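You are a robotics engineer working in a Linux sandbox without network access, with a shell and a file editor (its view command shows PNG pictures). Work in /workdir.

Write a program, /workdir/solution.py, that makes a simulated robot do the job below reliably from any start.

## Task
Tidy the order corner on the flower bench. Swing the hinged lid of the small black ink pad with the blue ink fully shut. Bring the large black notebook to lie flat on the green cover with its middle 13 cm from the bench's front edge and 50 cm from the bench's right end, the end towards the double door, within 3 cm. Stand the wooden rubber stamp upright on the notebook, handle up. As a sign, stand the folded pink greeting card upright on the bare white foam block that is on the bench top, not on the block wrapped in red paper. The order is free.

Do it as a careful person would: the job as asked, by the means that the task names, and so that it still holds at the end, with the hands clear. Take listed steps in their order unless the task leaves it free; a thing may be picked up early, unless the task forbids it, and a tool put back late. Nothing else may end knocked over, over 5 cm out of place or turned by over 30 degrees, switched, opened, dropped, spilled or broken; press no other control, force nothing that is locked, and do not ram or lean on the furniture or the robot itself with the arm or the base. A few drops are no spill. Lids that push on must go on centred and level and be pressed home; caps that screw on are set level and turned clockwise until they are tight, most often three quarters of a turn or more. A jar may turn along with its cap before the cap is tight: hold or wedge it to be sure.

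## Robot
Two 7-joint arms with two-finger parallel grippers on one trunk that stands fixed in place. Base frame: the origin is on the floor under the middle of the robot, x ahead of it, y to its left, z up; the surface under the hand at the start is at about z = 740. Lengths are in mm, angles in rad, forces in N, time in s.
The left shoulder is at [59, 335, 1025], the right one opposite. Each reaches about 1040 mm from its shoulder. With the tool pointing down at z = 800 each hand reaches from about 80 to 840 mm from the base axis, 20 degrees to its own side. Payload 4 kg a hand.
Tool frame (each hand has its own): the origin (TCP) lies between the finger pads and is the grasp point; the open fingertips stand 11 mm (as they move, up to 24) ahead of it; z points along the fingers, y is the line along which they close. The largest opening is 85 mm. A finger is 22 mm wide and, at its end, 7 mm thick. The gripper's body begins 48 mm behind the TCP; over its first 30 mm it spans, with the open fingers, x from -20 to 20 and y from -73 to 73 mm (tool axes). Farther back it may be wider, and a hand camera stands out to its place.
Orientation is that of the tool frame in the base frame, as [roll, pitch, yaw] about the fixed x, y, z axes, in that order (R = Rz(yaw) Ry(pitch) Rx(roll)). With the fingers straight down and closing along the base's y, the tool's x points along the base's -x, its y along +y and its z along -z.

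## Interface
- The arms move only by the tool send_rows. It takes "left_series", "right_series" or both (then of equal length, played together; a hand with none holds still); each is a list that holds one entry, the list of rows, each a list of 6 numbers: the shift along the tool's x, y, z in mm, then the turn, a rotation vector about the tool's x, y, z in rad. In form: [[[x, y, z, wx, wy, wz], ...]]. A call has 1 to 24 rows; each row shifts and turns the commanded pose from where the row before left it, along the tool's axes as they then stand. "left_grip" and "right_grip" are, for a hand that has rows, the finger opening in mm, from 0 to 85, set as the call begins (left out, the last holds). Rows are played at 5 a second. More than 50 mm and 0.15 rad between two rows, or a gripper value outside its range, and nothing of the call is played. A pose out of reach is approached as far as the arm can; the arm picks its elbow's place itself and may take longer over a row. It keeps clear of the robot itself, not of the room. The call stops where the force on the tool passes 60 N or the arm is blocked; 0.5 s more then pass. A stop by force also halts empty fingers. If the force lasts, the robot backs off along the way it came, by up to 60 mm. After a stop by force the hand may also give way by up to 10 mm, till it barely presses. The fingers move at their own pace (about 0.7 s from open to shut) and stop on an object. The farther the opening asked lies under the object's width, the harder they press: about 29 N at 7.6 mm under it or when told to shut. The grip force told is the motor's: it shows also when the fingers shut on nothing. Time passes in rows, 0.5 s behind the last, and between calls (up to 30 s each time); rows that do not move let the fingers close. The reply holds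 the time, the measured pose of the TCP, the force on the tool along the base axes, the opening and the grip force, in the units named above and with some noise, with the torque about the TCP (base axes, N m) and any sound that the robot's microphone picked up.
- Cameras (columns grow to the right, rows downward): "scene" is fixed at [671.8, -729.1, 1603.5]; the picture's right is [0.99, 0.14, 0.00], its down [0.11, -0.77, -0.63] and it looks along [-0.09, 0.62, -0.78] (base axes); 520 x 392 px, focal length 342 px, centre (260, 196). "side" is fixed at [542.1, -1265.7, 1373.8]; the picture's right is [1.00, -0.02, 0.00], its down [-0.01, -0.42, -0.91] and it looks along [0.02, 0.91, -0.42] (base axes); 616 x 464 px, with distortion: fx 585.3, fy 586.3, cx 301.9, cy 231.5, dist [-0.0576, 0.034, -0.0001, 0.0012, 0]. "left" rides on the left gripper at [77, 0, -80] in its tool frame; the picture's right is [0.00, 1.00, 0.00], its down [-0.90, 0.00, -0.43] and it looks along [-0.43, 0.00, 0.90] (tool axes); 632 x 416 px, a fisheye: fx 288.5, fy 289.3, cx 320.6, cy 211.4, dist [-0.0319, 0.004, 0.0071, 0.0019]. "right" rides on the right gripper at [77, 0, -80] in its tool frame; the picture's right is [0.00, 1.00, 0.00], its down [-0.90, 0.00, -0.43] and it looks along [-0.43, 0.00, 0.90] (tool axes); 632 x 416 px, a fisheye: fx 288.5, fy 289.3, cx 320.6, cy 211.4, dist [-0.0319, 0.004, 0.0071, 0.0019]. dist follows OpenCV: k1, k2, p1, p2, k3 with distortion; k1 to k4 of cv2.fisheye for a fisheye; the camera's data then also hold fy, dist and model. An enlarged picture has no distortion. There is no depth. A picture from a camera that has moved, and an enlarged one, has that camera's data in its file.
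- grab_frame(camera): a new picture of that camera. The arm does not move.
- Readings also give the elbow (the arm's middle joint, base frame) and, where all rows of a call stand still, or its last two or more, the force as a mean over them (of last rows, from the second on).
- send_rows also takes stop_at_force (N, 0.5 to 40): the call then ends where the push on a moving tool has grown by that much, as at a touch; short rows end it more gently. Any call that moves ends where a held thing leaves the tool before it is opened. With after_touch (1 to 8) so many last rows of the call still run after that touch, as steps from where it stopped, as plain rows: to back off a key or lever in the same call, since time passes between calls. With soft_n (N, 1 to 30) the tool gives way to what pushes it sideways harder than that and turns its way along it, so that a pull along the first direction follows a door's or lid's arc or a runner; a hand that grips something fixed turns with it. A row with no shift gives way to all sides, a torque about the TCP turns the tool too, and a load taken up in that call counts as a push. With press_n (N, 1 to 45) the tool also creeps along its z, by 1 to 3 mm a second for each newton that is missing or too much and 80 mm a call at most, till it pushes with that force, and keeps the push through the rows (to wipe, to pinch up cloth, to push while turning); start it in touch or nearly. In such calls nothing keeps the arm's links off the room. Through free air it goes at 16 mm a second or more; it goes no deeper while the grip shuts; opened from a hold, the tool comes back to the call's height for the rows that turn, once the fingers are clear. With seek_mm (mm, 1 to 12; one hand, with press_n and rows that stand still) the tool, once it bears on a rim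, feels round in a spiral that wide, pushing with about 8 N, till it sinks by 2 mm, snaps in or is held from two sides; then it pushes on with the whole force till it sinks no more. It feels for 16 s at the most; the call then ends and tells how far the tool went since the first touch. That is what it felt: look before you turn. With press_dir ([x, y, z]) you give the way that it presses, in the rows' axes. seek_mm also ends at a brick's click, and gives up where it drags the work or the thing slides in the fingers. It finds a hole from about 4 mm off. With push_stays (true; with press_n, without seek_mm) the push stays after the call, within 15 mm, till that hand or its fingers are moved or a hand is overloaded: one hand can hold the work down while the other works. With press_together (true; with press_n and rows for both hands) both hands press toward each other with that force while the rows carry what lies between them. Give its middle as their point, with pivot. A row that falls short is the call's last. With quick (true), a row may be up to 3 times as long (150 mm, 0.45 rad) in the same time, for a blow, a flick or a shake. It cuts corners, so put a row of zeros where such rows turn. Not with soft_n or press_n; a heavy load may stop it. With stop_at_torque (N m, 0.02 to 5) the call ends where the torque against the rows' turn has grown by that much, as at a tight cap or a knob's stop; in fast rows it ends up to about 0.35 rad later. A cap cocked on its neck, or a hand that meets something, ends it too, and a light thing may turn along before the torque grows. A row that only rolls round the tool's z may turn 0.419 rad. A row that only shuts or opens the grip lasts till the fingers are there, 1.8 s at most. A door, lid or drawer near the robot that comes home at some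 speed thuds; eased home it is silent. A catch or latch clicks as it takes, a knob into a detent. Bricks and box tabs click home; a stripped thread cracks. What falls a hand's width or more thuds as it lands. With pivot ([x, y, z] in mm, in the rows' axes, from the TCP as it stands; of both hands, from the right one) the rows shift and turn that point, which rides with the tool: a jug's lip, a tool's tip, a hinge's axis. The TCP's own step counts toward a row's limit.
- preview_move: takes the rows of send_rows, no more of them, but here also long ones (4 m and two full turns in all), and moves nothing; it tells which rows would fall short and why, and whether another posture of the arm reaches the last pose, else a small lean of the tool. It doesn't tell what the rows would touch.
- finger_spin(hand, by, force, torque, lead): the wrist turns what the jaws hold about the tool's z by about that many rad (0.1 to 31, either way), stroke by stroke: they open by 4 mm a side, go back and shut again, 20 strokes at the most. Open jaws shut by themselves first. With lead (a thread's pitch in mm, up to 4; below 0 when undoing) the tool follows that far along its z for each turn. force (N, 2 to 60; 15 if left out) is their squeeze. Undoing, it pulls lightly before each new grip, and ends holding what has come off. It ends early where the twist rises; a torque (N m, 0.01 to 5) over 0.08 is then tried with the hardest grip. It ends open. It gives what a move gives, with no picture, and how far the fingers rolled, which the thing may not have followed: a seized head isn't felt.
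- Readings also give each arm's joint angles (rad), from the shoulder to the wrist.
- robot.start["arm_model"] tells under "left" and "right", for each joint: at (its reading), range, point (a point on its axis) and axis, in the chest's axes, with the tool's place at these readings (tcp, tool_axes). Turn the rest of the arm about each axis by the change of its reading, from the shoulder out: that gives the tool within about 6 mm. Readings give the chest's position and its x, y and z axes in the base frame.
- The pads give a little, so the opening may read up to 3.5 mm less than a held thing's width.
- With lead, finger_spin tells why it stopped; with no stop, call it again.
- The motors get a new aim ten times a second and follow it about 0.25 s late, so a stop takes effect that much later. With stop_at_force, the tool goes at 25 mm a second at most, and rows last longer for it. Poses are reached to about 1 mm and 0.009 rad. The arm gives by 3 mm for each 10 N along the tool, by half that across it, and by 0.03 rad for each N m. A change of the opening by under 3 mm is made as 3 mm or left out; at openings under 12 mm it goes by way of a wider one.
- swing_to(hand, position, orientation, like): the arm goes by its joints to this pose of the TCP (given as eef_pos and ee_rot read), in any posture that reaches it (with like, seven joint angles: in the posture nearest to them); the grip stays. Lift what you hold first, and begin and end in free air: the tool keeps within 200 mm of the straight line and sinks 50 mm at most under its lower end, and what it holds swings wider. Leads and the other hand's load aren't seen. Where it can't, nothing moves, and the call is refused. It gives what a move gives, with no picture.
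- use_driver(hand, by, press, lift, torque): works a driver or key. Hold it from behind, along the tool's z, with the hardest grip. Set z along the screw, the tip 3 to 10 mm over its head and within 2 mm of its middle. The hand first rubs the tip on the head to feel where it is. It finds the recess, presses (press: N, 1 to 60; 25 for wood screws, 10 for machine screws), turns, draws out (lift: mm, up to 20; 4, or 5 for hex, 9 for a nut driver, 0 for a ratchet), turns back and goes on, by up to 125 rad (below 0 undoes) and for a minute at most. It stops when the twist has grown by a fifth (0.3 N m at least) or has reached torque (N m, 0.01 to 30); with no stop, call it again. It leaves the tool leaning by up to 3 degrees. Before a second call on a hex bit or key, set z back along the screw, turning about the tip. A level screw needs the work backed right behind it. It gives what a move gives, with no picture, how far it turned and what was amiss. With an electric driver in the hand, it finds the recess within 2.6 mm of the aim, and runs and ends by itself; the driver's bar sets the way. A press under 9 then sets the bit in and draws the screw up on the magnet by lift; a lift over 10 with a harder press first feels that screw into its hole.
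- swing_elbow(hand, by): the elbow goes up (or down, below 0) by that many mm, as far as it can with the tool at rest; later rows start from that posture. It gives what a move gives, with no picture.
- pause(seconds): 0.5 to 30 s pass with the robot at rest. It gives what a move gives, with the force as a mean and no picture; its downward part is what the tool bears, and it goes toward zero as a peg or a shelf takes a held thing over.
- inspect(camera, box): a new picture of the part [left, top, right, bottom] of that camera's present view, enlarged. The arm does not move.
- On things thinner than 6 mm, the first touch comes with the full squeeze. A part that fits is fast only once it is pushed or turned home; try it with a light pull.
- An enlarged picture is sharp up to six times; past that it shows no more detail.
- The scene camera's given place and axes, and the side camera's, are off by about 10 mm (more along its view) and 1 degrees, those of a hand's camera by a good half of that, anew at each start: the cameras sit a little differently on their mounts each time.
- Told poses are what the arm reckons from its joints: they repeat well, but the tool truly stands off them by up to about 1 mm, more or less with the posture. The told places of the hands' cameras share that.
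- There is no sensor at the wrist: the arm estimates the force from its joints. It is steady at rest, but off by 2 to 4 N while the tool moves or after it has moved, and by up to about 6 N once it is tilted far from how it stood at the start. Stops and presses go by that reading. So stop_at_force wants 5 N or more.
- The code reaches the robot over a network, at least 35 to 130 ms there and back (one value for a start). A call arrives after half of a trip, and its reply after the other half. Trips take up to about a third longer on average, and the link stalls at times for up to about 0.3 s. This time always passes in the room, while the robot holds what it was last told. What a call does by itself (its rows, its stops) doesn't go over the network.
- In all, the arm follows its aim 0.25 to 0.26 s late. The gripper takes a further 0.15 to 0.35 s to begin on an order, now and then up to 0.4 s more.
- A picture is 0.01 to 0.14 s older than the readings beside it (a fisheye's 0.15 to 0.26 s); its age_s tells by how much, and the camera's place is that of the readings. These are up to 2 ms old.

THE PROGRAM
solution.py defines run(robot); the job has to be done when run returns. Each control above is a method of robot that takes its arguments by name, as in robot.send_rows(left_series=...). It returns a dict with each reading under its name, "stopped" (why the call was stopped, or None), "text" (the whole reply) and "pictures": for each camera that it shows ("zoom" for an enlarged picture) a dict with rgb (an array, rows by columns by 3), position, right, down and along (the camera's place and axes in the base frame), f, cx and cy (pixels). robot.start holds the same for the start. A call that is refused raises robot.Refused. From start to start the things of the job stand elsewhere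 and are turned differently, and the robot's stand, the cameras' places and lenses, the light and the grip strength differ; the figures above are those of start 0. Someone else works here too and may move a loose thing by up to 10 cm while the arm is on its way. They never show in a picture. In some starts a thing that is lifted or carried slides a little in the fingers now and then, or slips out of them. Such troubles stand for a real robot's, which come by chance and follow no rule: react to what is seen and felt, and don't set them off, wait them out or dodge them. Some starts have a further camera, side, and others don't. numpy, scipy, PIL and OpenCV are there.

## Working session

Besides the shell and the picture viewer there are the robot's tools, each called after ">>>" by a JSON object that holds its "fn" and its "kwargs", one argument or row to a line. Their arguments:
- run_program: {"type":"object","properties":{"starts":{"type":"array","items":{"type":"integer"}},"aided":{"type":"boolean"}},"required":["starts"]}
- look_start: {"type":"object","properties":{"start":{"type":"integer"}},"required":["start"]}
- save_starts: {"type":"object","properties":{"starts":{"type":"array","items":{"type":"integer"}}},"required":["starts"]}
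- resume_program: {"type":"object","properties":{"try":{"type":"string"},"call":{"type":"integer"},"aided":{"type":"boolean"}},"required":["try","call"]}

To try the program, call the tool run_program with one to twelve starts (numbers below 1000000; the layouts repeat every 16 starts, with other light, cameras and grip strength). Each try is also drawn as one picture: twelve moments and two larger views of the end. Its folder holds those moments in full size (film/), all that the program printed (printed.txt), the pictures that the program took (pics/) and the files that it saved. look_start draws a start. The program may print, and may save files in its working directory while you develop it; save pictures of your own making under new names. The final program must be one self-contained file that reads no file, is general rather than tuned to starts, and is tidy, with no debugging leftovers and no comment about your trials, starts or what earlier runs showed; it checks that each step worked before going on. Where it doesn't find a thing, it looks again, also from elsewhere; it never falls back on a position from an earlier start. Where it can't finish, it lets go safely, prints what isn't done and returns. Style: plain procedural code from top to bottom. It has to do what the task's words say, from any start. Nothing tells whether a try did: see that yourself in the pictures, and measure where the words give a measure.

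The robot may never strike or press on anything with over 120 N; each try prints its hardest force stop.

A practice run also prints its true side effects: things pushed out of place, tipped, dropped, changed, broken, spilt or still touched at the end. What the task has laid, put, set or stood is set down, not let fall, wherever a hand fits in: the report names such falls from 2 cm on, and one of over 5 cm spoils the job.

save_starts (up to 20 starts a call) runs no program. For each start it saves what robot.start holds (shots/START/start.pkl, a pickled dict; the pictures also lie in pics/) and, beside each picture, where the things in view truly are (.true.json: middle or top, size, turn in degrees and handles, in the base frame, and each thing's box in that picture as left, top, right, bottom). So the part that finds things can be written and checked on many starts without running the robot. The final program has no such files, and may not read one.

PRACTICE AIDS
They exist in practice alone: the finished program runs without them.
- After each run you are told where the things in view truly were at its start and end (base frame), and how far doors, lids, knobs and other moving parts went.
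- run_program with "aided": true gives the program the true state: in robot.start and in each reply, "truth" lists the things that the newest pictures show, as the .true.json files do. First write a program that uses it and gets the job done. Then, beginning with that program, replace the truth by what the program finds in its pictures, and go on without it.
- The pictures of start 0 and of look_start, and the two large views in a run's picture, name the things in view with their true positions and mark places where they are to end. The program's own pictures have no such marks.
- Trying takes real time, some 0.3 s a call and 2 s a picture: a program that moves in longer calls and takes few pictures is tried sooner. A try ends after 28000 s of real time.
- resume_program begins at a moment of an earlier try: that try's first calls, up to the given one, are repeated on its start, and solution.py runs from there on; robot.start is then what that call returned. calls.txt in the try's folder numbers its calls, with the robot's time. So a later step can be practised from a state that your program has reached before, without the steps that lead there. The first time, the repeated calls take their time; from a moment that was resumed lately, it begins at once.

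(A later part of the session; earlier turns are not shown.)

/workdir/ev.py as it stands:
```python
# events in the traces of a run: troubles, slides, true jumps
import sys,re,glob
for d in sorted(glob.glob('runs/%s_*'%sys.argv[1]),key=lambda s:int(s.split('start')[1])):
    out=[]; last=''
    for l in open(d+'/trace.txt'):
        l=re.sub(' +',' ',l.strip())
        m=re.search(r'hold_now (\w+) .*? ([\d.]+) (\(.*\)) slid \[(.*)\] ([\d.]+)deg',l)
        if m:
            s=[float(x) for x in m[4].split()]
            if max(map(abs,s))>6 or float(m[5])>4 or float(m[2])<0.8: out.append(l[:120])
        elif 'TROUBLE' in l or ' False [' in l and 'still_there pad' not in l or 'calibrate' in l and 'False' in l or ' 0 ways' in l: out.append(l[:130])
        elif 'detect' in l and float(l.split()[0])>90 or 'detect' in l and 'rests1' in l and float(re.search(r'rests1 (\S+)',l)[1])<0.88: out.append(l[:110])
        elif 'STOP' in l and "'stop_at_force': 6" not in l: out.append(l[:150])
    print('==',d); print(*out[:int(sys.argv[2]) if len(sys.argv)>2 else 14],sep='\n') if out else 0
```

>>> {"fn": "run_program", "kwargs": {
  "starts": [6,7,11,12,13,14,15,16,17,18],
  "aided": true
}}

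```text
start 6: the program ran to its end; ended at 350 s after 204 calls; force stops 0; side effects: none; picture: runs/009_start6/film.png
truly, at the start (base frame, mm): ink pad lid middle [636.0, -310.0, 788.0], turned to 110.2 degrees (shut 0.0, open 150.0); notebook middle [485.0, 79.0, 746.0], turned -60.0 degrees; green bench cover top [512.0, -124.0, 740.0], turned -90.0 degrees; rubber stamp middle [623.0, -458.0, 779.0], turned 151.0 degrees; greeting card middle [663.0, 450.0, 814.0], turned 110.0 degrees; foam block middle [859.0, 226.0, 763.0], turned -54.0 degrees; ink pad middle [580.0, -310.0, 747.0], turned 0.0 degrees; tool drawer middle [575.0, -248.0, 617.0], slid to 0.0 (shut 0.0, open 300.0)
truly, at the end (base frame, mm): ink pad lid middle [579.0, -310.0, 760.0], turned to -0.0 degrees (shut 0.0, open 150.0); notebook middle [509.0, -75.0, 746.0], turned -54.0 degrees; green bench cover top [512.0, -124.0, 740.0], turned -90.0 degrees; rubber stamp middle [511.0, -79.0, 792.0], turned 160.0 degrees; greeting card middle [847.0, 221.0, 860.0], turned 120.0 degrees; foam block middle [859.0, 226.0, 763.0], turned -54.0 degrees; ink pad middle [579.0, -310.0, 747.0], turned 0.0 degrees
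truly, parts that move: ink pad lid turns from 0 (shut) to 150 (open) degrees: 110.2 at the start, -0 to 110.2 on the way, -0 at the end; tool drawer slides from 0 (shut) to 300 (open) mm: 0 at the start, 0 to 0 on the way, 0 at the end; ribbon drawer slides from 0 (shut) to 300 (open) mm: 0 at the start, 0 to 0 on the way, 0 at the end
All done.
t=350 calls=204 pictures=68

start 7: the program ran to its end; ended at 391 s after 230 calls; force stops 0; side effects: none; picture: runs/009_start7/film.png
truly, at the start (base frame, mm): ink pad lid middle [586.0, -260.0, 788.0], turned to 110.2 degrees (shut 0.0, open 150.0); notebook middle [536.0, 139.0, 746.0], turned -60.0 degrees; green bench cover top [462.0, -74.0, 740.0], turned -90.0 degrees; rubber stamp middle [516.0, -481.0, 779.0], turned 51.0 degrees; greeting card middle [501.0, 558.0, 814.0], turned -60.0 degrees; foam block middle [809.0, 276.0, 763.0], turned -54.0 degrees; ink pad middle [530.0, -260.0, 747.0], turned 0.0 degrees; gold wrapping sheet middle [737.0, -373.0, 747.0], its own corners [[649.0, -301.0, 750.0], [665.0, -462.0, 740.0], [824.0, -448.0, 740.0], [810.0, -284.0, 740.0]], 100% lying open; black paper offcut middle [757.0, -197.0, 744.0], its own corners [[683.0, -140.0, 756.0], [700.0, -255.0, 751.0], [825.0, -279.0, 741.0], [819.0, -115.0, 740.0]], 100% lying open; tool drawer middle [525.0, -198.0, 617.0], slid to 0.0 (shut 0.0, open 300.0); bright blossom spray middle [885.0, 169.0, 766.0], turned -90.0 degrees; short maroon offcut middle [786.0, -209.0, 742.0], its own corners [[745.0, -181.0, 742.0], [730.0, -256.0, 748.0], [841.0, -284.0, 741.0], [828.0, -115.0, 740.0]], 100% lying open
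truly, at the end (base frame, mm): ink pad lid middle [529.0, -260.0, 760.0], turned to -0.0 degrees (shut 0.0, open 150.0); notebook middle [459.0, -25.0, 746.0], turned -47.0 degrees; green bench cover top [462.0, -74.0, 740.0], turned -90.0 degrees; rubber stamp middle [463.0, -30.0, 792.0], turned 63.0 degrees; greeting card middle [817.0, 267.0, 860.0], turned -130.0 degrees; foam block middle [809.0, 276.0, 763.0], turned -54.0 degrees; ink pad middle [530.0, -260.0, 747.0], turned 0.0 degrees
truly, parts that move: ink pad lid turns from 0 (shut) to 150 (open) degrees: 110.2 at the start, -0 to 110.2 on the way, -0 at the end; tool drawer slides from 0 (shut) to 300 (open) mm: 0 at the start, 0 to 0 on the way, 0 at the end; ribbon drawer slides from 0 (shut) to 300 (open) mm: 0 at the start, 0 to 0 on the way, 0 at the end
lay_notebook: the notebook is not where it was
All done.
t=391 calls=230 pictures=77

start 11: the program ran to its end; ended at 407 s after 231 calls; force stops 0; side effects: none; picture: runs/009_start11/film.png
truly, at the start (base frame, mm): ink pad lid middle [636.0, -260.0, 788.0], turned to 110.2 degrees (shut 0.0, open 150.0); notebook middle [524.0, 85.0, 746.0], turned -60.0 degrees; green bench cover top [512.0, -74.0, 740.0], turned -90.0 degrees; rubber stamp middle [540.0, -472.0, 779.0], turned 22.0 degrees; greeting card middle [430.0, 353.0, 814.0], turned -103.0 degrees; foam block middle [859.0, 276.0, 763.0], turned -54.0 degrees; ink pad middle [580.0, -260.0, 747.0], turned 0.0 degrees; ribbon drawer middle [575.0, 345.0, 617.0], slid to 0.0 (shut 0.0, open 300.0)
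truly, at the end (base frame, mm): ink pad lid middle [578.0, -260.0, 760.0], turned to -0.0 degrees (shut 0.0, open 150.0); notebook middle [510.0, -30.0, 746.0], turned -58.0 degrees; green bench cover top [512.0, -74.0, 740.0], turned -90.0 degrees; rubber stamp middle [511.0, -32.0, 792.0], turned 35.0 degrees; greeting card middle [853.0, 266.0, 860.0], turned 146.0 degrees; foam block middle [859.0, 276.0, 763.0], turned -54.0 degrees; ink pad middle [579.0, -260.0, 747.0], turned 0.0 degrees
truly, parts that move: ink pad lid turns from 0 (shut) to 150 (open) degrees: 110.2 at the start, -0 to 110.2 on the way, -0 at the end; ribbon drawer slides from 0 (shut) to 300 (open) mm: 0 at the start, 0 to 0 on the way, 0 at the end; tool drawer slides from 0 (shut) to 300 (open) mm: 0 at the start, 0 to 0 on the way, 0 at the end
lay_notebook: the notebook is not where it was
All done.
t=407 calls=231 pictures=77

start 12: the program ran to its end; ended at 410 s after 232 calls; force stops 0; side effects: none; picture: runs/009_start12/film.png
truly, at the start (base frame, mm): ink pad lid middle [636.0, -260.0, 788.0], turned to 110.2 degrees (shut 0.0, open 150.0); notebook middle [586.0, -58.0, 746.0], turned -60.0 degrees; green bench cover top [512.0, -74.0, 740.0], turned -90.0 degrees; rubber stamp middle [632.0, -484.0, 779.0], turned 113.0 degrees; greeting card middle [446.0, 219.0, 814.0], turned -134.0 degrees; foam block middle [859.0, 276.0, 763.0], turned -54.0 degrees; ink pad middle [580.0, -260.0, 747.0], turned 0.0 degrees; gold wrapping sheet middle [787.0, -373.0, 747.0], its own corners [[699.0, -301.0, 750.0], [715.0, -462.0, 740.0], [874.0, -448.0, 740.0], [860.0, -284.0, 740.0]], 100% lying open; small grey offcut middle [840.0, -443.0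, 747.0], its own corners [[817.0, -378.0, 754.0], [822.0, -446.0, 745.0], [862.0, -554.0, 741.0], [860.0, -393.0, 753.0]], 100% lying open
truly, at the end (base frame, mm): ink pad lid middle [579.0, -260.0, 760.0], turned to -0.0 degrees (shut 0.0, open 150.0); notebook middle [510.0, -29.0, 746.0], turned -55.0 degrees; green bench cover top [512.0, -74.0, 740.0], turned -90.0 degrees; rubber stamp middle [512.0, -30.0, 792.0], turned 128.0 degrees; greeting card middle [853.0, 267.0, 860.0], turned 156.0 degrees; foam block middle [860.0, 277.0, 763.0], turned -54.0 degrees; ink pad middle [580.0, -260.0, 747.0], turned 0.0 degrees
truly, parts that move: ink pad lid turns from 0 (shut) to 150 (open) degrees: 110.2 at the start, -0 to 110.2 on the way, -0 at the end; tool drawer slides from 0 (shut) to 300 (open) mm: 0 at the start, 0 to 0 on the way, 0 at the end; ribbon drawer slides from 0 (shut) to 300 (open) mm: 0 at the start, 0 to 0 on the way, 0 at the end
lay_notebook: the notebook is not where it was
All done.
t=410 calls=232 pictures=78

start 13: the program ran to its end; ended at 353 s after 207 calls; force stops 0; side effects: none; picture: runs/009_start13/film.png
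truly, at the start (base frame, mm): ink pad lid middle [636.0, -260.0, 788.0], turned to 110.2 degrees (shut 0.0, open 150.0); notebook middle [538.0, 69.0, 746.0], turned -60.0 degrees; green bench cover top [512.0, -74.0, 740.0], turned -90.0 degrees; rubber stamp middle [640.0, -359.0, 779.0], turned 146.0 degrees; greeting card middle [562.0, 493.0, 814.0], turned 71.0 degrees; foam block middle [859.0, 276.0, 763.0], turned -54.0 degrees; ink pad middle [580.0, -260.0, 747.0], turned 0.0 degrees
truly, at the end (base frame, mm): ink pad lid middle [579.0, -260.0, 760.0], turned to -0.0 degrees (shut 0.0, open 150.0); notebook middle [512.0, -24.0, 746.0], turned -50.0 degrees; green bench cover top [512.0, -74.0, 740.0], turned -90.0 degrees; rubber stamp middle [515.0, -26.0, 792.0], turned 154.0 degrees; greeting card middle [851.0, 268.0, 860.0], turned 141.0 degrees; foam block middle [860.0, 276.0, 763.0], turned -53.0 degrees; ink pad middle [579.0, -260.0, 747.0], turned 0.0 degrees
truly, parts that move: ink pad lid turns from 0 (shut) to 150 (open) degrees: 110.2 at the start, -0 to 110.2 on the way, -0 at the end; tool drawer slides from 0 (shut) to 300 (open) mm: 0 at the start, 0 to 0 on the way, 0 at the end; ribbon drawer slides from 0 (shut) to 300 (open) mm: 0 at the start, 0 to 0 on the way, 0 at the end
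All done.
t=353 calls=207 pictures=70

start 14: the program ran to its end; ended at 470 s after 257 calls; force stops 0; side effects: none; picture: runs/009_start14/film.png
truly, at the start (base frame, mm): ink pad lid middle [586.0, -260.0, 788.0], turned to 110.2 degrees (shut 0.0, open 150.0); notebook middle [520.0, 132.0, 746.0], turned -60.0 degrees; green bench cover top [462.0, -74.0, 740.0], turned -90.0 degrees; rubber stamp middle [366.0, -295.0, 779.0], turned 41.0 degrees; greeting card middle [557.0, 433.0, 814.0], turned 75.0 degrees; foam block middle [809.0, 276.0, 763.0], turned -54.0 degrees; ink pad middle [530.0, -260.0, 747.0], turned 0.0 degrees; gold wrapping sheet middle [737.0, -373.0, 747.0], its own corners [[649.0, -301.0, 750.0], [665.0, -462.0, 740.0], [824.0, -448.0, 740.0], [810.0, -284.0, 740.0]], 100% lying open; black paper offcut middle [757.0, -197.0, 744.0], its own corners [[683.0, -140.0, 756.0], [700.0, -255.0, 751.0], [825.0, -279.0, 741.0], [819.0, -115.0, 740.0]], 100% lying open; tool drawer middle [525.0, -198.0, 617.0], slid to 0.0 (shut 0.0, open 300.0); short maroon offcut middle [786.0, -209.0, 742.0], its own corners [[745.0, -181.0, 742.0], [730.0, -256.0, 748.0], [841.0, -284.0, 741.0], [828.0, -115.0, 740.0]], 100% lying open
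truly, at the end (base frame, mm): ink pad lid middle [529.0, -260.0, 760.0], turned to -0.0 degrees (shut 0.0, open 150.0); notebook middle [463.0, -27.0, 746.0], turned -60.0 degrees; green bench cover top [462.0, -74.0, 740.0], turned -90.0 degrees; rubber stamp middle [464.0, -27.0, 792.0], turned 26.0 degrees; greeting card middle [796.0, 273.0, 860.0], turned 124.0 degrees; foam block middle [810.0, 276.0, 763.0], turned -54.0 degrees; ink pad middle [530.0, -260.0, 747.0], turned 0.0 degrees
truly, parts that move: ink pad lid turns from 0 (shut) to 150 (open) degrees: 110.2 at the start, -0 to 110.2 on the way, -0 at the end; tool drawer slides from 0 (shut) to 300 (open) mm: 0 at the start, 0 to 0 on the way, 0 at the end; ribbon drawer slides from 0 (shut) to 300 (open) mm: 0 at the start, 0 to 0 on the way, 0 at the end
stand_stamp: the stamp is not where it was
stand_stamp: the stamp is not where it was
All done.
t=470 calls=257 pictures=82

start 15: the program ran to its end; ended at 348 s after 207 calls; force stops 0; side effects: none; picture: runs/009_start15/film.png
truly, at the start (base frame, mm): ink pad lid middle [636.0, -310.0, 788.0], turned to 110.2 degrees (shut 0.0, open 150.0); notebook middle [553.0, 106.0, 746.0], turned -60.0 degrees; green bench cover top [512.0, -124.0, 740.0], turned -90.0 degrees; rubber stamp middle [550.0, -439.0, 779.0], turned -156.0 degrees; greeting card middle [432.0, 323.0, 814.0], turned -62.0 degrees; foam block middle [859.0, 226.0, 763.0], turned -54.0 degrees; ink pad middle [580.0, -310.0, 747.0], turned 0.0 degrees; ribbon drawer middle [575.0, 295.0, 617.0], slid to 0.0 (shut 0.0, open 300.0)
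truly, at the end (base frame, mm): ink pad lid middle [579.0, -310.0, 760.0], turned to -0.0 degrees (shut 0.0, open 150.0); notebook middle [514.0, -73.0, 746.0], turned -46.0 degrees; green bench cover top [512.0, -124.0, 740.0], turned -90.0 degrees; rubber stamp middle [509.0, -70.0, 792.0], turned -143.0 degrees; greeting card middle [862.0, 215.0, 860.0], turned -171.0 degrees; foam block middle [859.0, 226.0, 763.0], turned -54.0 degrees; ink pad middle [580.0, -310.0, 747.0], turned 0.0 degrees
truly, parts that move: ink pad lid turns from 0 (shut) to 150 (open) degrees: 110.2 at the start, -0 to 110.2 on the way, -0 at the end; ribbon drawer slides from 0 (shut) to 300 (open) mm: 0 at the start, 0 to 0 on the way, 0 at the end; tool drawer slides from 0 (shut) to 300 (open) mm: 0 at the start, 0 to 0 on the way, 0 at the end
All done.
t=348 calls=207 pictures=70

start 16: the program ran to its end; ended at 460 s after 264 calls; force stops 0; side effects: none; picture: runs/009_start16/film.png
truly, at the start (base frame, mm): ink pad lid middle [636.0, -260.0, 788.0], turned to 110.2 degrees (shut 0.0, open 150.0); notebook middle [485.0, 197.0, 746.0], turned -60.0 degrees; green bench cover top [512.0, -74.0, 740.0], turned -90.0 degrees; rubber stamp middle [636.0, -507.0, 779.0], turned -19.0 degrees; greeting card middle [633.0, 514.0, 814.0], turned 17.0 degrees; foam block middle [859.0, 276.0, 763.0], turned -54.0 degrees; ink pad middle [580.0, -260.0, 747.0], turned 0.0 degrees; ribbon drawer middle [575.0, 345.0, 617.0], slid to 0.0 (shut 0.0, open 300.0)
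truly, at the end (base frame, mm): ink pad lid middle [579.0, -260.0, 760.0], turned to -0.0 degrees (shut 0.0, open 150.0); notebook middle [506.0, -20.0, 746.0], turned -39.0 degrees; green bench cover top [512.0, -74.0, 740.0], turned -90.0 degrees; rubber stamp middle [509.0, -20.0, 792.0], turned -6.0 degrees; greeting card middle [859.0, 264.0, 860.0], turned 179.0 degrees; foam block middle [859.0, 276.0, 763.0], turned -54.0 degrees; ink pad middle [579.0, -260.0, 747.0], turned 0.0 degrees
truly, parts that move: ink pad lid turns from 0 (shut) to 150 (open) degrees: 110.2 at the start, -0 to 110.2 on the way, -0 at the end; ribbon drawer slides from 0 (shut) to 300 (open) mm: 0 at the start, 0 to 0 on the way, 0 at the end; tool drawer slides from 0 (shut) to 300 (open) mm: 0 at the start, 0 to 0 on the way, 0 at the end
All done.
t=460 calls=264 pictures=88

start 17: the program ran to its end; ended at 328 s after 204 calls; force stops 0; side effects: none; picture: runs/009_start17/film.png
truly, at the start (base frame, mm): ink pad lid middle [636.0, -260.0, 788.0], turned to 110.2 degrees (shut 0.0, open 150.0); notebook middle [515.0, 41.0, 746.0], turned -60.0 degrees; green bench cover top [512.0, -74.0, 740.0], turned -90.0 degrees; rubber stamp middle [416.0, -221.0, 779.0], turned -23.0 degrees; greeting card middle [458.0, 361.0, 814.0], turned -50.0 degrees; foam block middle [859.0, 276.0, 763.0], turned -54.0 degrees; ink pad middle [580.0, -260.0, 747.0], turned 0.0 degrees
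truly, at the end (base frame, mm): ink pad lid middle [579.0, -260.0, 760.0], turned to -0.0 degrees (shut 0.0, open 150.0); notebook middle [512.0, -27.0, 746.0], turned -57.0 degrees; green bench cover top [512.0, -74.0, 740.0], turned -90.0 degrees; rubber stamp middle [515.0, -30.0, 792.0], turned -15.0 degrees; greeting card middle [862.0, 264.0, 860.0], turned -161.0 degrees; foam block middle [859.0, 276.0, 763.0], turned -54.0 degrees; ink pad middle [579.0, -260.0, 747.0], turned 0.0 degrees; strip of tape middle [396.0, 606.0, 740.0], its own corners [[366.0, 609.0, 740.0], [367.0, 597.0, 740.0], [427.0, 603.0, 740.0], [425.0, 615.0, 740.0]], 100% lying open
truly, parts that move: ink pad lid turns from 0 (shut) to 150 (open) degrees: 110.2 at the start, -0 to 110.2 on the way, -0 at the end; tool drawer slides from 0 (shut) to 300 (open) mm: 0 at the start, 0 to 0 on the way, 0 at the end; ribbon drawer slides from 0 (shut) to 300 (open) mm: 0 at the start, 0 to 0 on the way, 0 at the end
All done.
t=328 calls=204 pictures=68

start 18: the program ran to its end; ended at 396 s after 215 calls; force stops 0; side effects: none; picture: runs/009_start18/film.png
truly, at the start (base frame, mm): ink pad lid middle [586.0, -310.0, 788.0], turned to 110.2 degrees (shut 0.0, open 150.0); notebook middle [437.0, 53.0, 746.0], turned -60.0 degrees; green bench cover top [462.0, -124.0, 740.0], turned -90.0 degrees; rubber stamp middle [482.0, -516.0, 779.0], turned -144.0 degrees; greeting card middle [484.0, 317.0, 814.0], turned -163.0 degrees; foam block middle [809.0, 226.0, 763.0], turned -54.0 degrees; ink pad middle [530.0, -310.0, 747.0], turned 0.0 degrees; black paper offcut middle [757.0, -247.0, 744.0], its own corners [[683.0, -190.0, 756.0], [700.0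, -305.0, 751.0], [825.0, -329.0, 741.0], [819.0, -165.0, 740.0]], 100% lying open; gold wrapping sheet middle [737.0, -423.0, 747.0], its own corners [[649.0, -351.0, 750.0], [665.0, -512.0, 740.0], [824.0, -498.0, 740.0], [810.0, -334.0, 740.0]], 100% lying open; short maroon offcut middle [786.0, -259.0, 742.0], its own corners [[745.0, -231.0, 742.0], [730.0, -306.0, 748.0], [841.0, -334.0, 741.0], [828.0, -165.0, 740.0]], 100% lying open
truly, at the end (base frame, mm): ink pad lid middle [529.0, -310.0, 760.0], turned to -0.0 degrees (shut 0.0, open 150.0); notebook middle [457.0, -76.0, 746.0], turned -48.0 degrees; green bench cover top [462.0, -124.0, 740.0], turned -90.0 degrees; rubber stamp middle [459.0, -74.0, 792.0], turned -141.0 degrees; greeting card middle [802.0, 218.0, 860.0], turned 147.0 degrees; foam block middle [810.0, 226.0, 763.0], turned -54.0 degrees; ink pad middle [529.0, -310.0, 747.0], turned 0.0 degrees; strip of tape middle [346.0, 556.0, 740.0], its own corners [[316.0, 559.0, 740.0], [317.0, 547.0, 740.0], [377.0, 553.0, 740.0], [375.0, 565.0, 740.0]], 100% lying open
truly, parts that move: ink pad lid turns from 0 (shut) to 150 (open) degrees: 110.2 at the start, -0 to 110.2 on the way, -0 at the end
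All done.
t=396 calls=215 pictures=72
```

```bash
cd /workdir; python3 ev.py 009
```

```text
== runs/009_start6
179.9 #97 attempt stand_card -> False [3.8s]
231.6 #131 attempt lay_notebook -> False [2.2s]
301.0 #174 attempt stand_stamp -> False [8.8s]
== runs/009_start7
171.4 #97 attempt stand_card -> False [4.5s]
210.6 #124 still_there notebook [44] False [0.23] (536.6 137.2 740.0 h120 l0)
210.6 #124 !!!! TROUBLE the notebook is not where it was like 0.99
214.7 #126 attempt lay_notebook -> False [2.2s]
217.1 #129 still_there notebook [45] False [0.36] (536.6 137.2 740.0 h120 l0)
226.9 #133 detect notebook [45, 46] rests1 0.97 (456.2 112.7 740.0 h120 l0)
275.2 #157 attempt lay_notebook -> False [3.6s]
346.8 #200 attempt stand_stamp -> False [9.2s]
== runs/009_start11
156.9 #85 hold_now card [29, 30] 0.94 (420.2 358.7 790.0 h-87 l1) slid [-1. 0.7 -6.5] 0.9deg
182.0 #99 attempt stand_card -> False [5.5s]
218.8 #124 still_there notebook [44] False [0.37] (526.8 82.6 740.0 h-60 l0)
218.8 #124 !!!! TROUBLE the notebook is not where it was like 1.00
223.2 #126 attempt lay_notebook -> False [2.1s]
225.8 #129 still_there notebook [45] False [0.36] (526.8 82.6 740.0 h-60 l0)
236.6 #133 detect notebook [45, 46] rests1 0.99 (521.9 23.6 740.0 h122 l0)
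285.1 #158 attempt lay_notebook -> False [3.8s]
358.8 #200 attempt stand_stamp -> False [9.5s]
== runs/009_start12
169.2 #86 hold_now card [29, 30] 0.94 (442.5 231.2 791.1 h-118 l0) slid [-0.5 0.5 -8. ] 0.5deg
193.1 #100 attempt stand_card -> False [5.4s]
235.1 #127 still_there notebook [45] False [0.28] (588.8 -60.2 740.0 h120 l0)
235.1 #127 !!!! TROUBLE the notebook is not where it was like 0.99
239.5 #129 attempt lay_notebook -> False [2.3s]
243.3 #132 still_there notebook [46] False [0.28] (588.8 -60.2 740.0 h120 l0)
254.1 #136 detect notebook [46, 47] rests1 1.00 (555.0 14.2 740.0 h125 l0)
291.2 #159 attempt lay_notebook -> False [3.9s]
334.4 #187 hold_now stamp [62, 63] 0.98 (632.8 -484.5 768.7 h110 l1) slid [-2. 0.3 4. ] 4.1deg
359.8 #201 attempt stand_stamp -> False [8.9s]
== runs/009_start13
180.8 #100 attempt stand_card -> False [4.8s]
234.9 #133 attempt lay_notebook -> False [2.3s]
292.9 #171 hold_now stamp [60, 61] 0.96 (515.1 -25.7 779.1 h155 l5) slid [ 5. 0. -6.] 5.0deg
303.6 #176 attempt stand_stamp -> False [9.1s]
== runs/009_start14
185.2 #97 attempt stand_card -> False [4.5s]
237.9 #130 attempt lay_notebook -> False [2.3s]
285.2 #155 still_there stamp [51] False [0.8] (365.3 -294.5 740.0 h-150 l0)
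285.2 #155 !!!! TROUBLE the stamp is not where it was like 0.74
289.8 #157 attempt stand_stamp -> False [5.9s]
299.1 #164 still_there stamp [53] False [0.9] (365.3 -294.5 740.0 h-150 l0)
309.9 #168 detect stamp [53, 54] rests1 0.94 (365.8 -294.8 740.0 h43 l0)
309.9 #168 detect stamp [53, 54] rests2 0.67 (379.9 -273.0 775.6 h53 l108) [1.9s]
345.8 #184 still_there stamp [59] False [0.81] (363.3 -294.3 740.0 h29 l0)
345.8 #184 !!!! TROUBLE the stamp is not where it was like 0.73
350.2 #186 attempt stand_stamp -> False [9.1s]
359.0 #193 still_there stamp [61] False [0.88] (363.3 -294.3 740.0 h29 l0)
369.1 #197 detect stamp [61, 62] rests1 0.94 (366.2 -295.2 740.0 h41 l0)
369.1 #197 detect stamp [61, 62] rests2 0.66 (380.0 -273.9 775.6 h53 l108) [2.1s]
== runs/009_start15
177.6 #101 attempt stand_card -> False [4.4s]
229.6 #134 attempt lay_notebook -> False [2.2s]
271.4 #162 hold_now stamp [54, 55] 0.90 (553.1 -442.6 779.9 h27 l12) slid [10. 0.7 -6. ] 12.0deg
295.6 #176 attempt stand_stamp -> False [9.3s]
== runs/009_start16
122.8 #62 plan_transfer left card 0 ways
128.5 #65 plan_transfer left card 0 ways
133.7 #68 plan_transfer right card 0 ways
190.8 #102 attempt stand_card -> False [5.7s]
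203.5 #109 still_there card [34] False [0.61] (596.2 411.3 740.0 h-176 l0)
217.1 #113 detect card [34, 35] rests1 1.00 (574.1 404.5 740.0 h-175 l0)
245.3 #137 hold_now card [46, 47] 1.00 (568.1 405.2 759.5 h-176 l1) slid [-15. -0.5 19.5] 0.7deg
265.8 #148 attempt stand_card -> False [7.2s]
322.9 #184 attempt lay_notebook -> False [2.3s]
325.3 #187 still_there notebook [61] False [0.6] (511.9 -28.9 740.0 h120 l0)
334.6 #191 detect notebook [61, 62] rests1 1.00 (509.8 -20.6 740.0 h-39 l0)
410.4 #234 attempt stand_stamp -> False [9.8s]
== runs/009_start17
162.4 #93 hold_now card [35, 36] 1.00 (854.6 274.0 811.4 h-146 l4) slid [1. 0.5 0.5] 4.1deg
172.4 #98 attempt stand_card -> False [4.2s]
222.6 #133 attempt lay_notebook -> False [2.2s]
281.6 #173 attempt stand_stamp -> False [8.4s]
== runs/009_start18
80.1 #32 calibrate left False [0. 0. 0. 0. 0. 0.]
88.0 #35 calibrate left False [0. 0. 0. 0. 0. 0.]
99.4 #39 detect foam [6, 7, 8, 9] rests1 1.00 (812.0 229.5 740.0 h127 l0)
99.4 #39 detect ink [2, 3, 4, 5] rests1 1.00 (531.1 -310.4 740.0 h-180 l0)
99.4 #39 detect notebook [6, 7, 8, 9] rests1 0.96 (438.7 51.1 740.0 h120 l0) [1.5s]
99.4 #39 detect stamp [2, 3, 4, 5] rests1 0.95 (484.0 -518.7 740.0 h37 l0) [1.8s]
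99.4 #39 detect stamp [2, 3, 4, 5] rests2 0.79 (475.6 -504.5 756.0 h28 l90) [4.4s]
99.4 #39 detect card [6, 7, 8, 9] rests1 0.99 (483.8 333.4 740.0 h-148 l0)
223.9 #108 attempt stand_card -> False [5.5s]
278.8 #142 attempt lay_notebook -> False [2.3s]
345.3 #184 attempt stand_stamp -> False [8.8s]
```

```bash
cd /workdir; ls; wc -l p1_base.py p2_see.py p3_jobs.py p4_dev.py; cat mk.sh; cat p1_base.py
```

```text
cal.py
cam.py
col.py
ev.py
ex1.py
ex2.py
ex3.py
ex4.py
kin.py
lib0.py
mk.sh
mont.py
off.py
p1_base.py
p2_see.py
p3_jobs.py
p4_dev.py
pics
runs
shots
show.sh
solution.py
start0
t1.py
t_plan.py
t_see.py
tr.py
tt.sh
v
wb.py
  365 p1_base.py
  384 p2_see.py
  466 p3_jobs.py
   64 p4_dev.py
 1279 total
cd /workdir
if [ "$1" = final ]; then cat p1_base.py p2_see.py p3_jobs.py > solution.py; else cat p1_base.py p2_see.py p3_jobs.py p4_dev.py > solution.py; fi
python3 -m pyflakes solution.py 2>/dev/null | grep -v redefinition; python3 -c "import ast;ast.parse(open('solution.py').read())"; wc -l solution.py
"""Tidy the order corner of the flower bench.

The hand cameras are first calibrated on the bench cover. Each thing is then found by fitting
its outline to the pictures, looked at again just before it is touched, and checked afterwards.
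Poses are 4 x 4 matrices in the base frame; lengths are in mm and forces in N.
"""
import cv2
import numpy as np
from scipy.optimize import least_squares
from scipy.spatial.transform import Rotation

HANDS = ("left", "right")
TABLE = 740.0                       # height of the bench top
BENCH_LENGTH, BENCH_DEPTH = 1205.0, 850.0
COVER_LENGTH, COVER_DEPTH = 905.0, 335.0    # from the right end and from the front edge
COVER_COLOUR = np.array([0.745, 1.0, 0.71])
NOTEBOOK_PLACE = (130.0, 500.0)     # from the front edge and from the right end
TIP = 24.0                          # shut fingertips ahead of the TCP
CARD_WIDTH, CARD_HEIGHT, CARD_HALF_ANGLE = 105.0, 148.0, 16.0
SPINE = -CARD_WIDTH / 2 * np.cos(np.radians(CARD_HALF_ANGLE))
HINGE = (37.0, 0.0, 14.0)           # in the ink pad's frame
LID_SWEEP = [(50, 52), (-22, 50), (-37, 42), (-47, 28), (-52, 16)]  # fingertips behind and above the hinge
SIZE = {"card": (102.0, 58.0, CARD_HEIGHT), "stamp": (62.0, 32.0, 78.0), "notebook": (150.0, 210.0, 13.0),
        "foam": (120.0, 133.0, 46.0), "pad": (72.0, 110.0, 22.0), "ink": (62.0, 100.0, 14.0)}
OPENING = {"card": 16.0, "stamp": 60.0, "notebook": 0.0, "pad": 0.0}
HOLD = {"card": (0.5, 3.0), "stamp": (24.0, 36.0)}      # finger gaps of a good grip
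CARRY_HEIGHT = {"card": 28.0, "stamp": 20.0}           # above what they pass over
SAFE_HEIGHT = TABLE + CARD_HEIGHT + 27
GOOD_FIT = 0.75

W = {}      # the robot, its latest readings and all that has been measured


# ---------------------------------------------------------------- poses

def shift(x=0.0, y=0.0, z=0.0):
    pose = np.eye(4)
    pose[:3, 3] = x, y, z
    return pose


def spin(vector):
    pose = np.eye(4)
    pose[:3, :3] = cv2.Rodrigues(np.asarray(vector, float))[0]
    return pose


def turn(axis, degrees):
    return spin(np.eye(3)["xyz".index(axis)] * np.radians(degrees))


def apply(pose, points):
    return np.asarray(points, float) @ np.swapaxes(pose[..., :3, :3], -1, -2) + (
        pose[..., None, :3, 3] if pose.ndim > 2 else pose[:3, 3])


def pointing(heading, tilt=0.0, roll=0.0):
    """Fingers down, leaning towards the heading; roll 0 has the camera behind them, 180 ahead."""
    return turn("z", heading) @ turn("y", 180 - tilt) @ turn("z", roll)


def turn_between(a, b):
    return Rotation.from_matrix(a[:3, :3].T @ b[:3, :3]).as_rotvec()


def apart(a, b):
    """The distance and the angle in degrees between two poses."""
    return np.linalg.norm(a[:3, 3] - b[:3, 3]), np.degrees(np.linalg.norm(turn_between(a, b)))


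def line(a, b, count):
    """Evenly spaced poses that lead from a to b."""
    vector = turn_between(a, b)
    return [shift(*(s * (b[:3, 3] - a[:3, 3]))) @ a @ spin(s * vector) for s in np.arange(1, count + 1) / count]


def heading_of(pose):
    return np.degrees(np.arctan2(pose[1, 0], pose[0, 0]))


def lean_of(pose):
    return np.degrees(np.arccos(np.clip(pose[2, 2], -1, 1)))


def on_bench(points):
    """Points as distances from the bench's front edge and right end, and height above its top."""
    return apply(np.linalg.inv(W["bench"]), points)


def middle(name, pose):
    return apply(pose, (0, 0, SIZE[name][2] / 2))


# ---------------------------------------------------------------- arm model and clearances

def arm_model(start, hand):
    model = start["arm_model"][hand]
    chest = shift(*start["chest position"])
    chest[:3, :3] = Rotation.from_matrix(np.transpose(start["chest axes"])).as_matrix()
    tool = shift(*model["tcp"])
    tool[:3, :3] = Rotation.from_matrix(np.transpose(model["tool_axes"])).as_matrix()
    axes = np.array(model["axis"]) @ chest[:3, :3].T
    return {"at": np.array(model["at"]), "range": np.array(model["range"]), "point": apply(chest, model["point"]),
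            "axis": axes / np.linalg.norm(axes, axis=1, keepdims=True), "tool": chest @ tool}


def forward(hand, joints):
    """Tool poses, joint places and joint axes for rows of joint angles."""
    arm = W["arm"][hand]
    pose = np.tile(np.eye(4), (len(joints), 1, 1))
    step = pose.copy()
    places, axes = np.zeros((2, len(joints), 7, 3))
    for i, (point, axis) in enumerate(zip(arm["point"], arm["axis"])):
        places[:, i], axes[:, i] = pose[:, :3, :3] @ point + pose[:, :3, 3], pose[:, :3, :3] @ axis
        cross = np.cross(np.eye(3), axis)
        angle = (joints[:, i] - arm["at"][i])[:, None, None]
        step[:, :3, :3] = np.eye(3) + np.sin(angle) * cross + (1 - np.cos(angle)) * (cross @ cross)
        step[:, :3, 3] = point - step[:, :3, :3] @ point
        pose = pose @ step
    return pose @ arm["tool"], places, axes


def solve(hand, joints, targets, rounds):
    """Reach the targets by the least joint motion, as the arm does. Gives angles and the miss."""
    for i in range(rounds + 1):
        pose, places, axes = forward(hand, joints)
        twist = Rotation.from_matrix(targets[:, :3, :3] @ np.swapaxes(pose[:, :3, :3], 1, 2)).as_rotvec()
        error = np.hstack([(targets[:, :3, 3] - pose[:, :3, 3]) / 1000, twist])
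        if i == rounds:
            return joints, np.linalg.norm(error, axis=1)
        columns = np.concatenate([np.cross(axes, pose[:, None, :3, 3] - places) / 1000, axes], axis=2)
        normal = np.swapaxes(columns, 1, 2) @ columns + 1e-4 * np.eye(6)
        change = (columns @ np.linalg.solve(normal, error[..., None]))[..., 0]
        joints = joints + change / np.maximum(1, np.abs(change).max(axis=1, keepdims=True) / 0.4)


def joint_margin(hand, joints):
    """How far the joints are from their ends; a nearly straight elbow counts as an end."""
    low, high = W["arm"][hand]["range"].T
    return np.minimum(np.minimum(joints - low, high - joints).min(axis=-1), joints[..., 3] - 0.25)


def postures(hand, targets):
    """Elbow-up postures that reach the targets, and for each the index of its target."""
    seeds = np.array([[-0.4 * swivel, 0.6, swivel, 1.4, 0.0, bend, roll]
                      for swivel in (-0.5, 0.2) for bend in (1.1, -0.7) for roll in (-1.6, 1.6)])
    index = np.repeat(np.arange(len(targets)), len(seeds))
    joints, miss = solve(hand, np.tile(seeds, (len(targets), 1)), targets[index], 25)
    joints = (joints + np.pi) % (2 * np.pi) - np.pi
    good = (miss < 1e-3) & (joint_margin(hand, joints) > 0.1) & (np.abs(joints[:, [0, 2]]).max(axis=1) < 1.7)
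    _, first = np.unique(np.column_stack([index, np.round(joints / 0.4)])[good], axis=0, return_index=True)
    return index[good][first], joints[good][first]


def hand_balls(gap):
    """Balls (x, y, z, radius) that cover the hand in its own frame; the first ten are the fingers."""
    tip = TIP - 13 * (gap / 85) ** 2
    fingers = [(x, side * (gap / 2 + y), z, radius) for side in (-1, 1) for x, y, z, radius in
               [(-7.5, 3.5, tip - 3.5, 3.5), (7.5, 3.5, tip - 3.5, 3.5), (0, 3.5, tip - 14, 11),
                (0, 5, tip - 32, 12), (0, 16, tip - 56, 20)]]
    body = [(0, side * (32 + gap / 5), -66, 24) for side in (-1, 1)] + [
        (0, 0, -72, 26), (0, 0, -115, 42), (0, 0, -160, 42), (0, 0, -210, 42), (0, 0, -260, 48),
        (82, 0, -95, 26), (58, 0, -115, 18), (58, -25, -150, 28), (58, 25, -150, 28), (-45, 0, -105, 30)]
    return np.array(fingers + body)


def arm_balls(hand, joints, gap):
    """Centres and radii of balls that cover the hand, forearm and upper arm."""
    pose, places, _ = forward(hand, joints)
    balls = hand_balls(gap)
    links = [places[:, a] + s * (places[:, b] - places[:, a])
             for a, b in ((5, 3), (3, 1)) for s in (0, 0.2, 0.4, 0.6)]
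    centres = np.concatenate([apply(pose, balls[:, :3]), np.stack(links, axis=1)], axis=1)
    return centres, np.r_[balls[:, 3], np.full(len(links), 55.0)]


def box_distance(points, pose, low, high):
    local = apply(np.linalg.inv(pose), points)
    outside = np.maximum(np.array(low) - local, local - np.array(high))
    return np.linalg.norm(np.maximum(outside, 0), axis=-1) + np.minimum(outside.max(axis=-1), 0)


def thing_box(name):
    x, y, z = SIZE[name]
    if name == "pad" and W["lid angle"]:
        return W["things"][name], (-x / 2, -y / 2, 0), (x / 2 + 40, y / 2, 90)
    return W["things"][name], (-x / 2, -y / 2, 0), (x / 2, y / 2, z)


def room_boxes():
    """The walls, the tray with its paper, the flowers and the robot's own beam."""
    bench = W["bench"]
    return [(bench, (-900, BENCH_LENGTH, -900), (2000, 2000, 2000)),
            (bench, (BENCH_DEPTH, -900, -900), (2000, 2000, 2000)),
            (bench, (COVER_DEPTH, 0, 0), (BENCH_DEPTH, COVER_LENGTH + 30, 16)),
            (bench, (470, 290, 0), (BENCH_DEPTH, 480, 55)),
            (bench, (490, 480, 0), (BENCH_DEPTH, 735, 100)),
            (bench, (585, 450, 0), (BENCH_DEPTH, COVER_LENGTH, 200)),
            (np.eye(4), (-150, -430, 0), (140, 430, 905))]


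def clearance(hand, joints, gap, touched=None, held=None):
    """The arm's least distance from everything. The fingers may be at the touched thing and close to the top."""
    centres, radii = arm_balls(hand, joints, gap)
    fingers = np.arange(len(radii)) < 10
    room = box_distance(centres, W["bench"], (0, 0, -200), (BENCH_DEPTH, BENCH_LENGTH, 0))
    room = room + (10 * fingers if touched else 0)
    for box in room_boxes():
        room = np.minimum(room, box_distance(centres, *box))
    for name in W["things"]:
        if name != held:
            room = np.minimum(room, box_distance(centres, *thing_box(name)) + 1000 * fingers * (name == touched))
    other = other_hand(hand)
    others, other_radii = arm_balls(other, joints_of(other)[None], gap_of(other))
    for centre, radius in zip(others[0, 10:], other_radii[10:]):
        room = np.minimum(room, np.linalg.norm(centres - centre, axis=-1) - radius - 25)
    for side in HANDS:
        column = np.linalg.norm(centres[:, :-8] - W["arm"][side]["point"][1] + (0, 0, 40), axis=-1) - 85
        room[:, :-8] = np.minimum(room[:, :-8], column)
    return (room - radii).min(axis=1)


def headroom(hand, joints, gap):
    """How far the arm is above the height that loose things reach, wherever they stand."""
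    centres, radii = arm_balls(hand, joints, gap)
    return (centres[..., 2] - radii).min(axis=1) - TABLE - CARD_HEIGHT


def raised(pose):
    """The tool pose, lifted until the whole hand is at the safe height."""
    balls = hand_balls(0)
    return shift(z=max(0, SAFE_HEIGHT - (apply(pose, balls[:, :3])[:, 2] - balls[:, 3]).min())) @ pose


def follow(hand, joints, paths, gap=None, touched=None, held=None):
    """Play paths of tool poses on the model. Gives the end postures and a cost, infinite where one fails."""
    margin, room = joint_margin(hand, joints), np.full(len(joints), 200.0)
    for k in range(paths.shape[1]):
        before = joints
        joints, miss = solve(hand, joints, paths[:, k], 3)
        smooth = (miss < 2e-3) & (np.abs(joints - before).max(axis=1) < 0.7)
        margin = np.minimum(margin, np.where(smooth, joint_margin(hand, joints), -1))
        if gap is not None:
            room = np.minimum(room, clearance(hand, joints, gap, touched, held))
    cost = 0.4 / np.clip(margin, 0.01, 0.5) + 20 / np.clip(room, 1, 50)
    return joints, np.where((margin > 0.08) & (room > 6), cost, np.inf)


# ---------------------------------------------------------------- moving

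def other_hand(hand):
    return HANDS[hand == "left"]


def joints_of(hand):
    return np.array(W["reading"][hand + "_joint angles"], float)


def gap_of(hand):
    return float(W["reading"][hand + "_finger_gap"])


def pose_of(hand):
    pose = shift(*W["reading"][hand + "_eef_pos"])
    pose[:3, :3] = Rotation.from_euler("xyz", W["reading"][hand + "_ee_rot"]).as_matrix()
    return pose


def call(control, **arguments):
    reply = getattr(W["robot"], control)(**arguments)
    W["reading"].update(reply)
    return reply


def require(condition, trouble):
    if not condition:
        raise RuntimeError(trouble)


def move(hand, path, step=25.0, **options):
    """Lead the tool through a list of poses and let it settle. Gives the reason if it was stopped."""
    at, rows = pose_of(hand), []
    for goal in path:
        distance, angle = apart(at, goal)
        for pose in line(at, goal, int(max(distance / step, angle / 6)) + 1):
            rows.append([*map(float, apply(np.linalg.inv(at), pose[:3, 3])), *map(float, turn_between(at, pose))])
            at = pose
    rows += [[0.0] * 6] * 2
    for first in range(0, len(rows), 24):
        stopped = call("send_rows", **{hand + "_series": [rows[first:first + 24]]}, **options)["stopped"]
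        if stopped:
            return stopped
    return None


def reach(hand, path, step=25.0, **options):
    """A move that has to arrive."""
    stopped = move(hand, path, step, **options)
    require(not stopped, f"the {hand} hand was stopped: {stopped}")
    distance, angle = apart(pose_of(hand), path[-1])
    require(distance < 15 and angle < 5, f"the {hand} hand fell short by {distance:.0f} mm and {angle:.0f} degrees")


def set_grip(hand, opening):
    call("send_rows", **{hand + "_series": [[[0.0] * 6] * 4], hand + "_grip": float(opening)})


def route(hand, goal):
    """A clear way through joint space to the goal posture, straight or by one posture between."""
    start, gap = joints_of(hand), gap_of(hand)
    scatter = np.random.default_rng(0).normal(size=(90, 7)) * np.linspace(0, 0.6, 90)[:, None]
    between = (start + goal) / 2 + scatter
    between[1::2, :6] += (W["arm"][hand]["at"][:6] - (start + goal)[:6] / 2) * 0.7
    share = np.linspace(0, 1, 13)[None, :, None]
    ways = np.concatenate([start + share * (between[:, None] - start),
                           between[:, None] + share * (goal - between[:, None])], axis=1)
    room = np.minimum(clearance(hand, ways.reshape(-1, 7), gap),
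                      headroom(hand, ways.reshape(-1, 7), gap) + 15).reshape(len(ways), -1)
    progress = np.linspace(0, 1, ways.shape[1])
    wanted = np.minimum(35, np.minimum(room[0, 0] - 3 + 150 * progress, room[0, -1] - 3 + 150 * (1 - progress)))
    lack = np.maximum(wanted - room, 0).max(axis=1)
    cost = np.linalg.norm(between - start, axis=1) + np.linalg.norm(goal - between, axis=1) + lack / 4
    cost[(lack > 20) | (room.min(axis=1) < min(5, room[0, 0] - 3)) | (joint_margin(hand, between) < 0.03)] = np.inf
    best = int(np.argmin(cost))
    return None if np.isinf(cost[best]) else [goal] if best == 0 else [between[best], goal]


def travel(hand, goals, costs):
    """Swing the empty hand to the cheapest posture that has a clear way. Gives that posture's index."""
    costs = costs + 0.2 * (np.abs(goals - joints_of(hand)) * (1, 1, 1, 1, 0.5, 0.5, 0.25)).sum(axis=1)
    costs = costs + W["dice"].uniform(0, 0.3 * W["troubles"], len(costs))
    way = None
    for best in np.argsort(costs)[:min(20, np.isfinite(costs).sum())]:
        way = route(hand, goals[best])
        if way:
            break
    require(way, f"no clear way for the {hand} hand")
    for posture in way:
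        start = joints_of(hand)
        legs = int(np.max(np.abs(posture - start) / (0.7, 0.7, 0.7, 0.7, 1.2, 1.2, 2.0))) + 1
        for leg in range(1, legs + 1):
            joints = start + (posture - start) * leg / legs
            pose = forward(hand, joints[None])[0][0]
            reply = call("swing_to", hand=hand, position=pose[:3, 3].tolist(), like=joints.tolist(),
                         orientation=Rotation.from_matrix(pose[:3, :3]).as_euler("xyz").tolist())
            require(not reply["stopped"], f"the {hand} hand was stopped: {reply['stopped']}")
    call("pause", seconds=0.5)
    return best


def place_hand(hand, poses, costs=0.0):
    """Bring the empty hand to one of these poses in free air."""
    poses = np.array(poses)
    index, joints = postures(hand, poses)
    require(len(index), f"the {hand} hand does not reach there")
    room = np.minimum(clearance(hand, joints, gap_of(hand)), headroom(hand, joints, gap_of(hand)) + 15)
    costs = (costs + np.zeros(len(poses)))[index] + 0.2 / np.minimum(joint_margin(hand, joints), 0.5)
    travel(hand, joints, np.where(room > 30, costs + 60 / np.clip(room, 30, 90), np.inf))


def park(hand):
    """Put a hand high over its own side of the bench's front edge."""
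    place = shift(390, 330 if hand == "left" else -400, 1090)
    if apart(pose_of(hand), place)[0] > 30:
        place_hand(hand, [place @ pointing(heading) for heading in range(0, 360, 45)])
```

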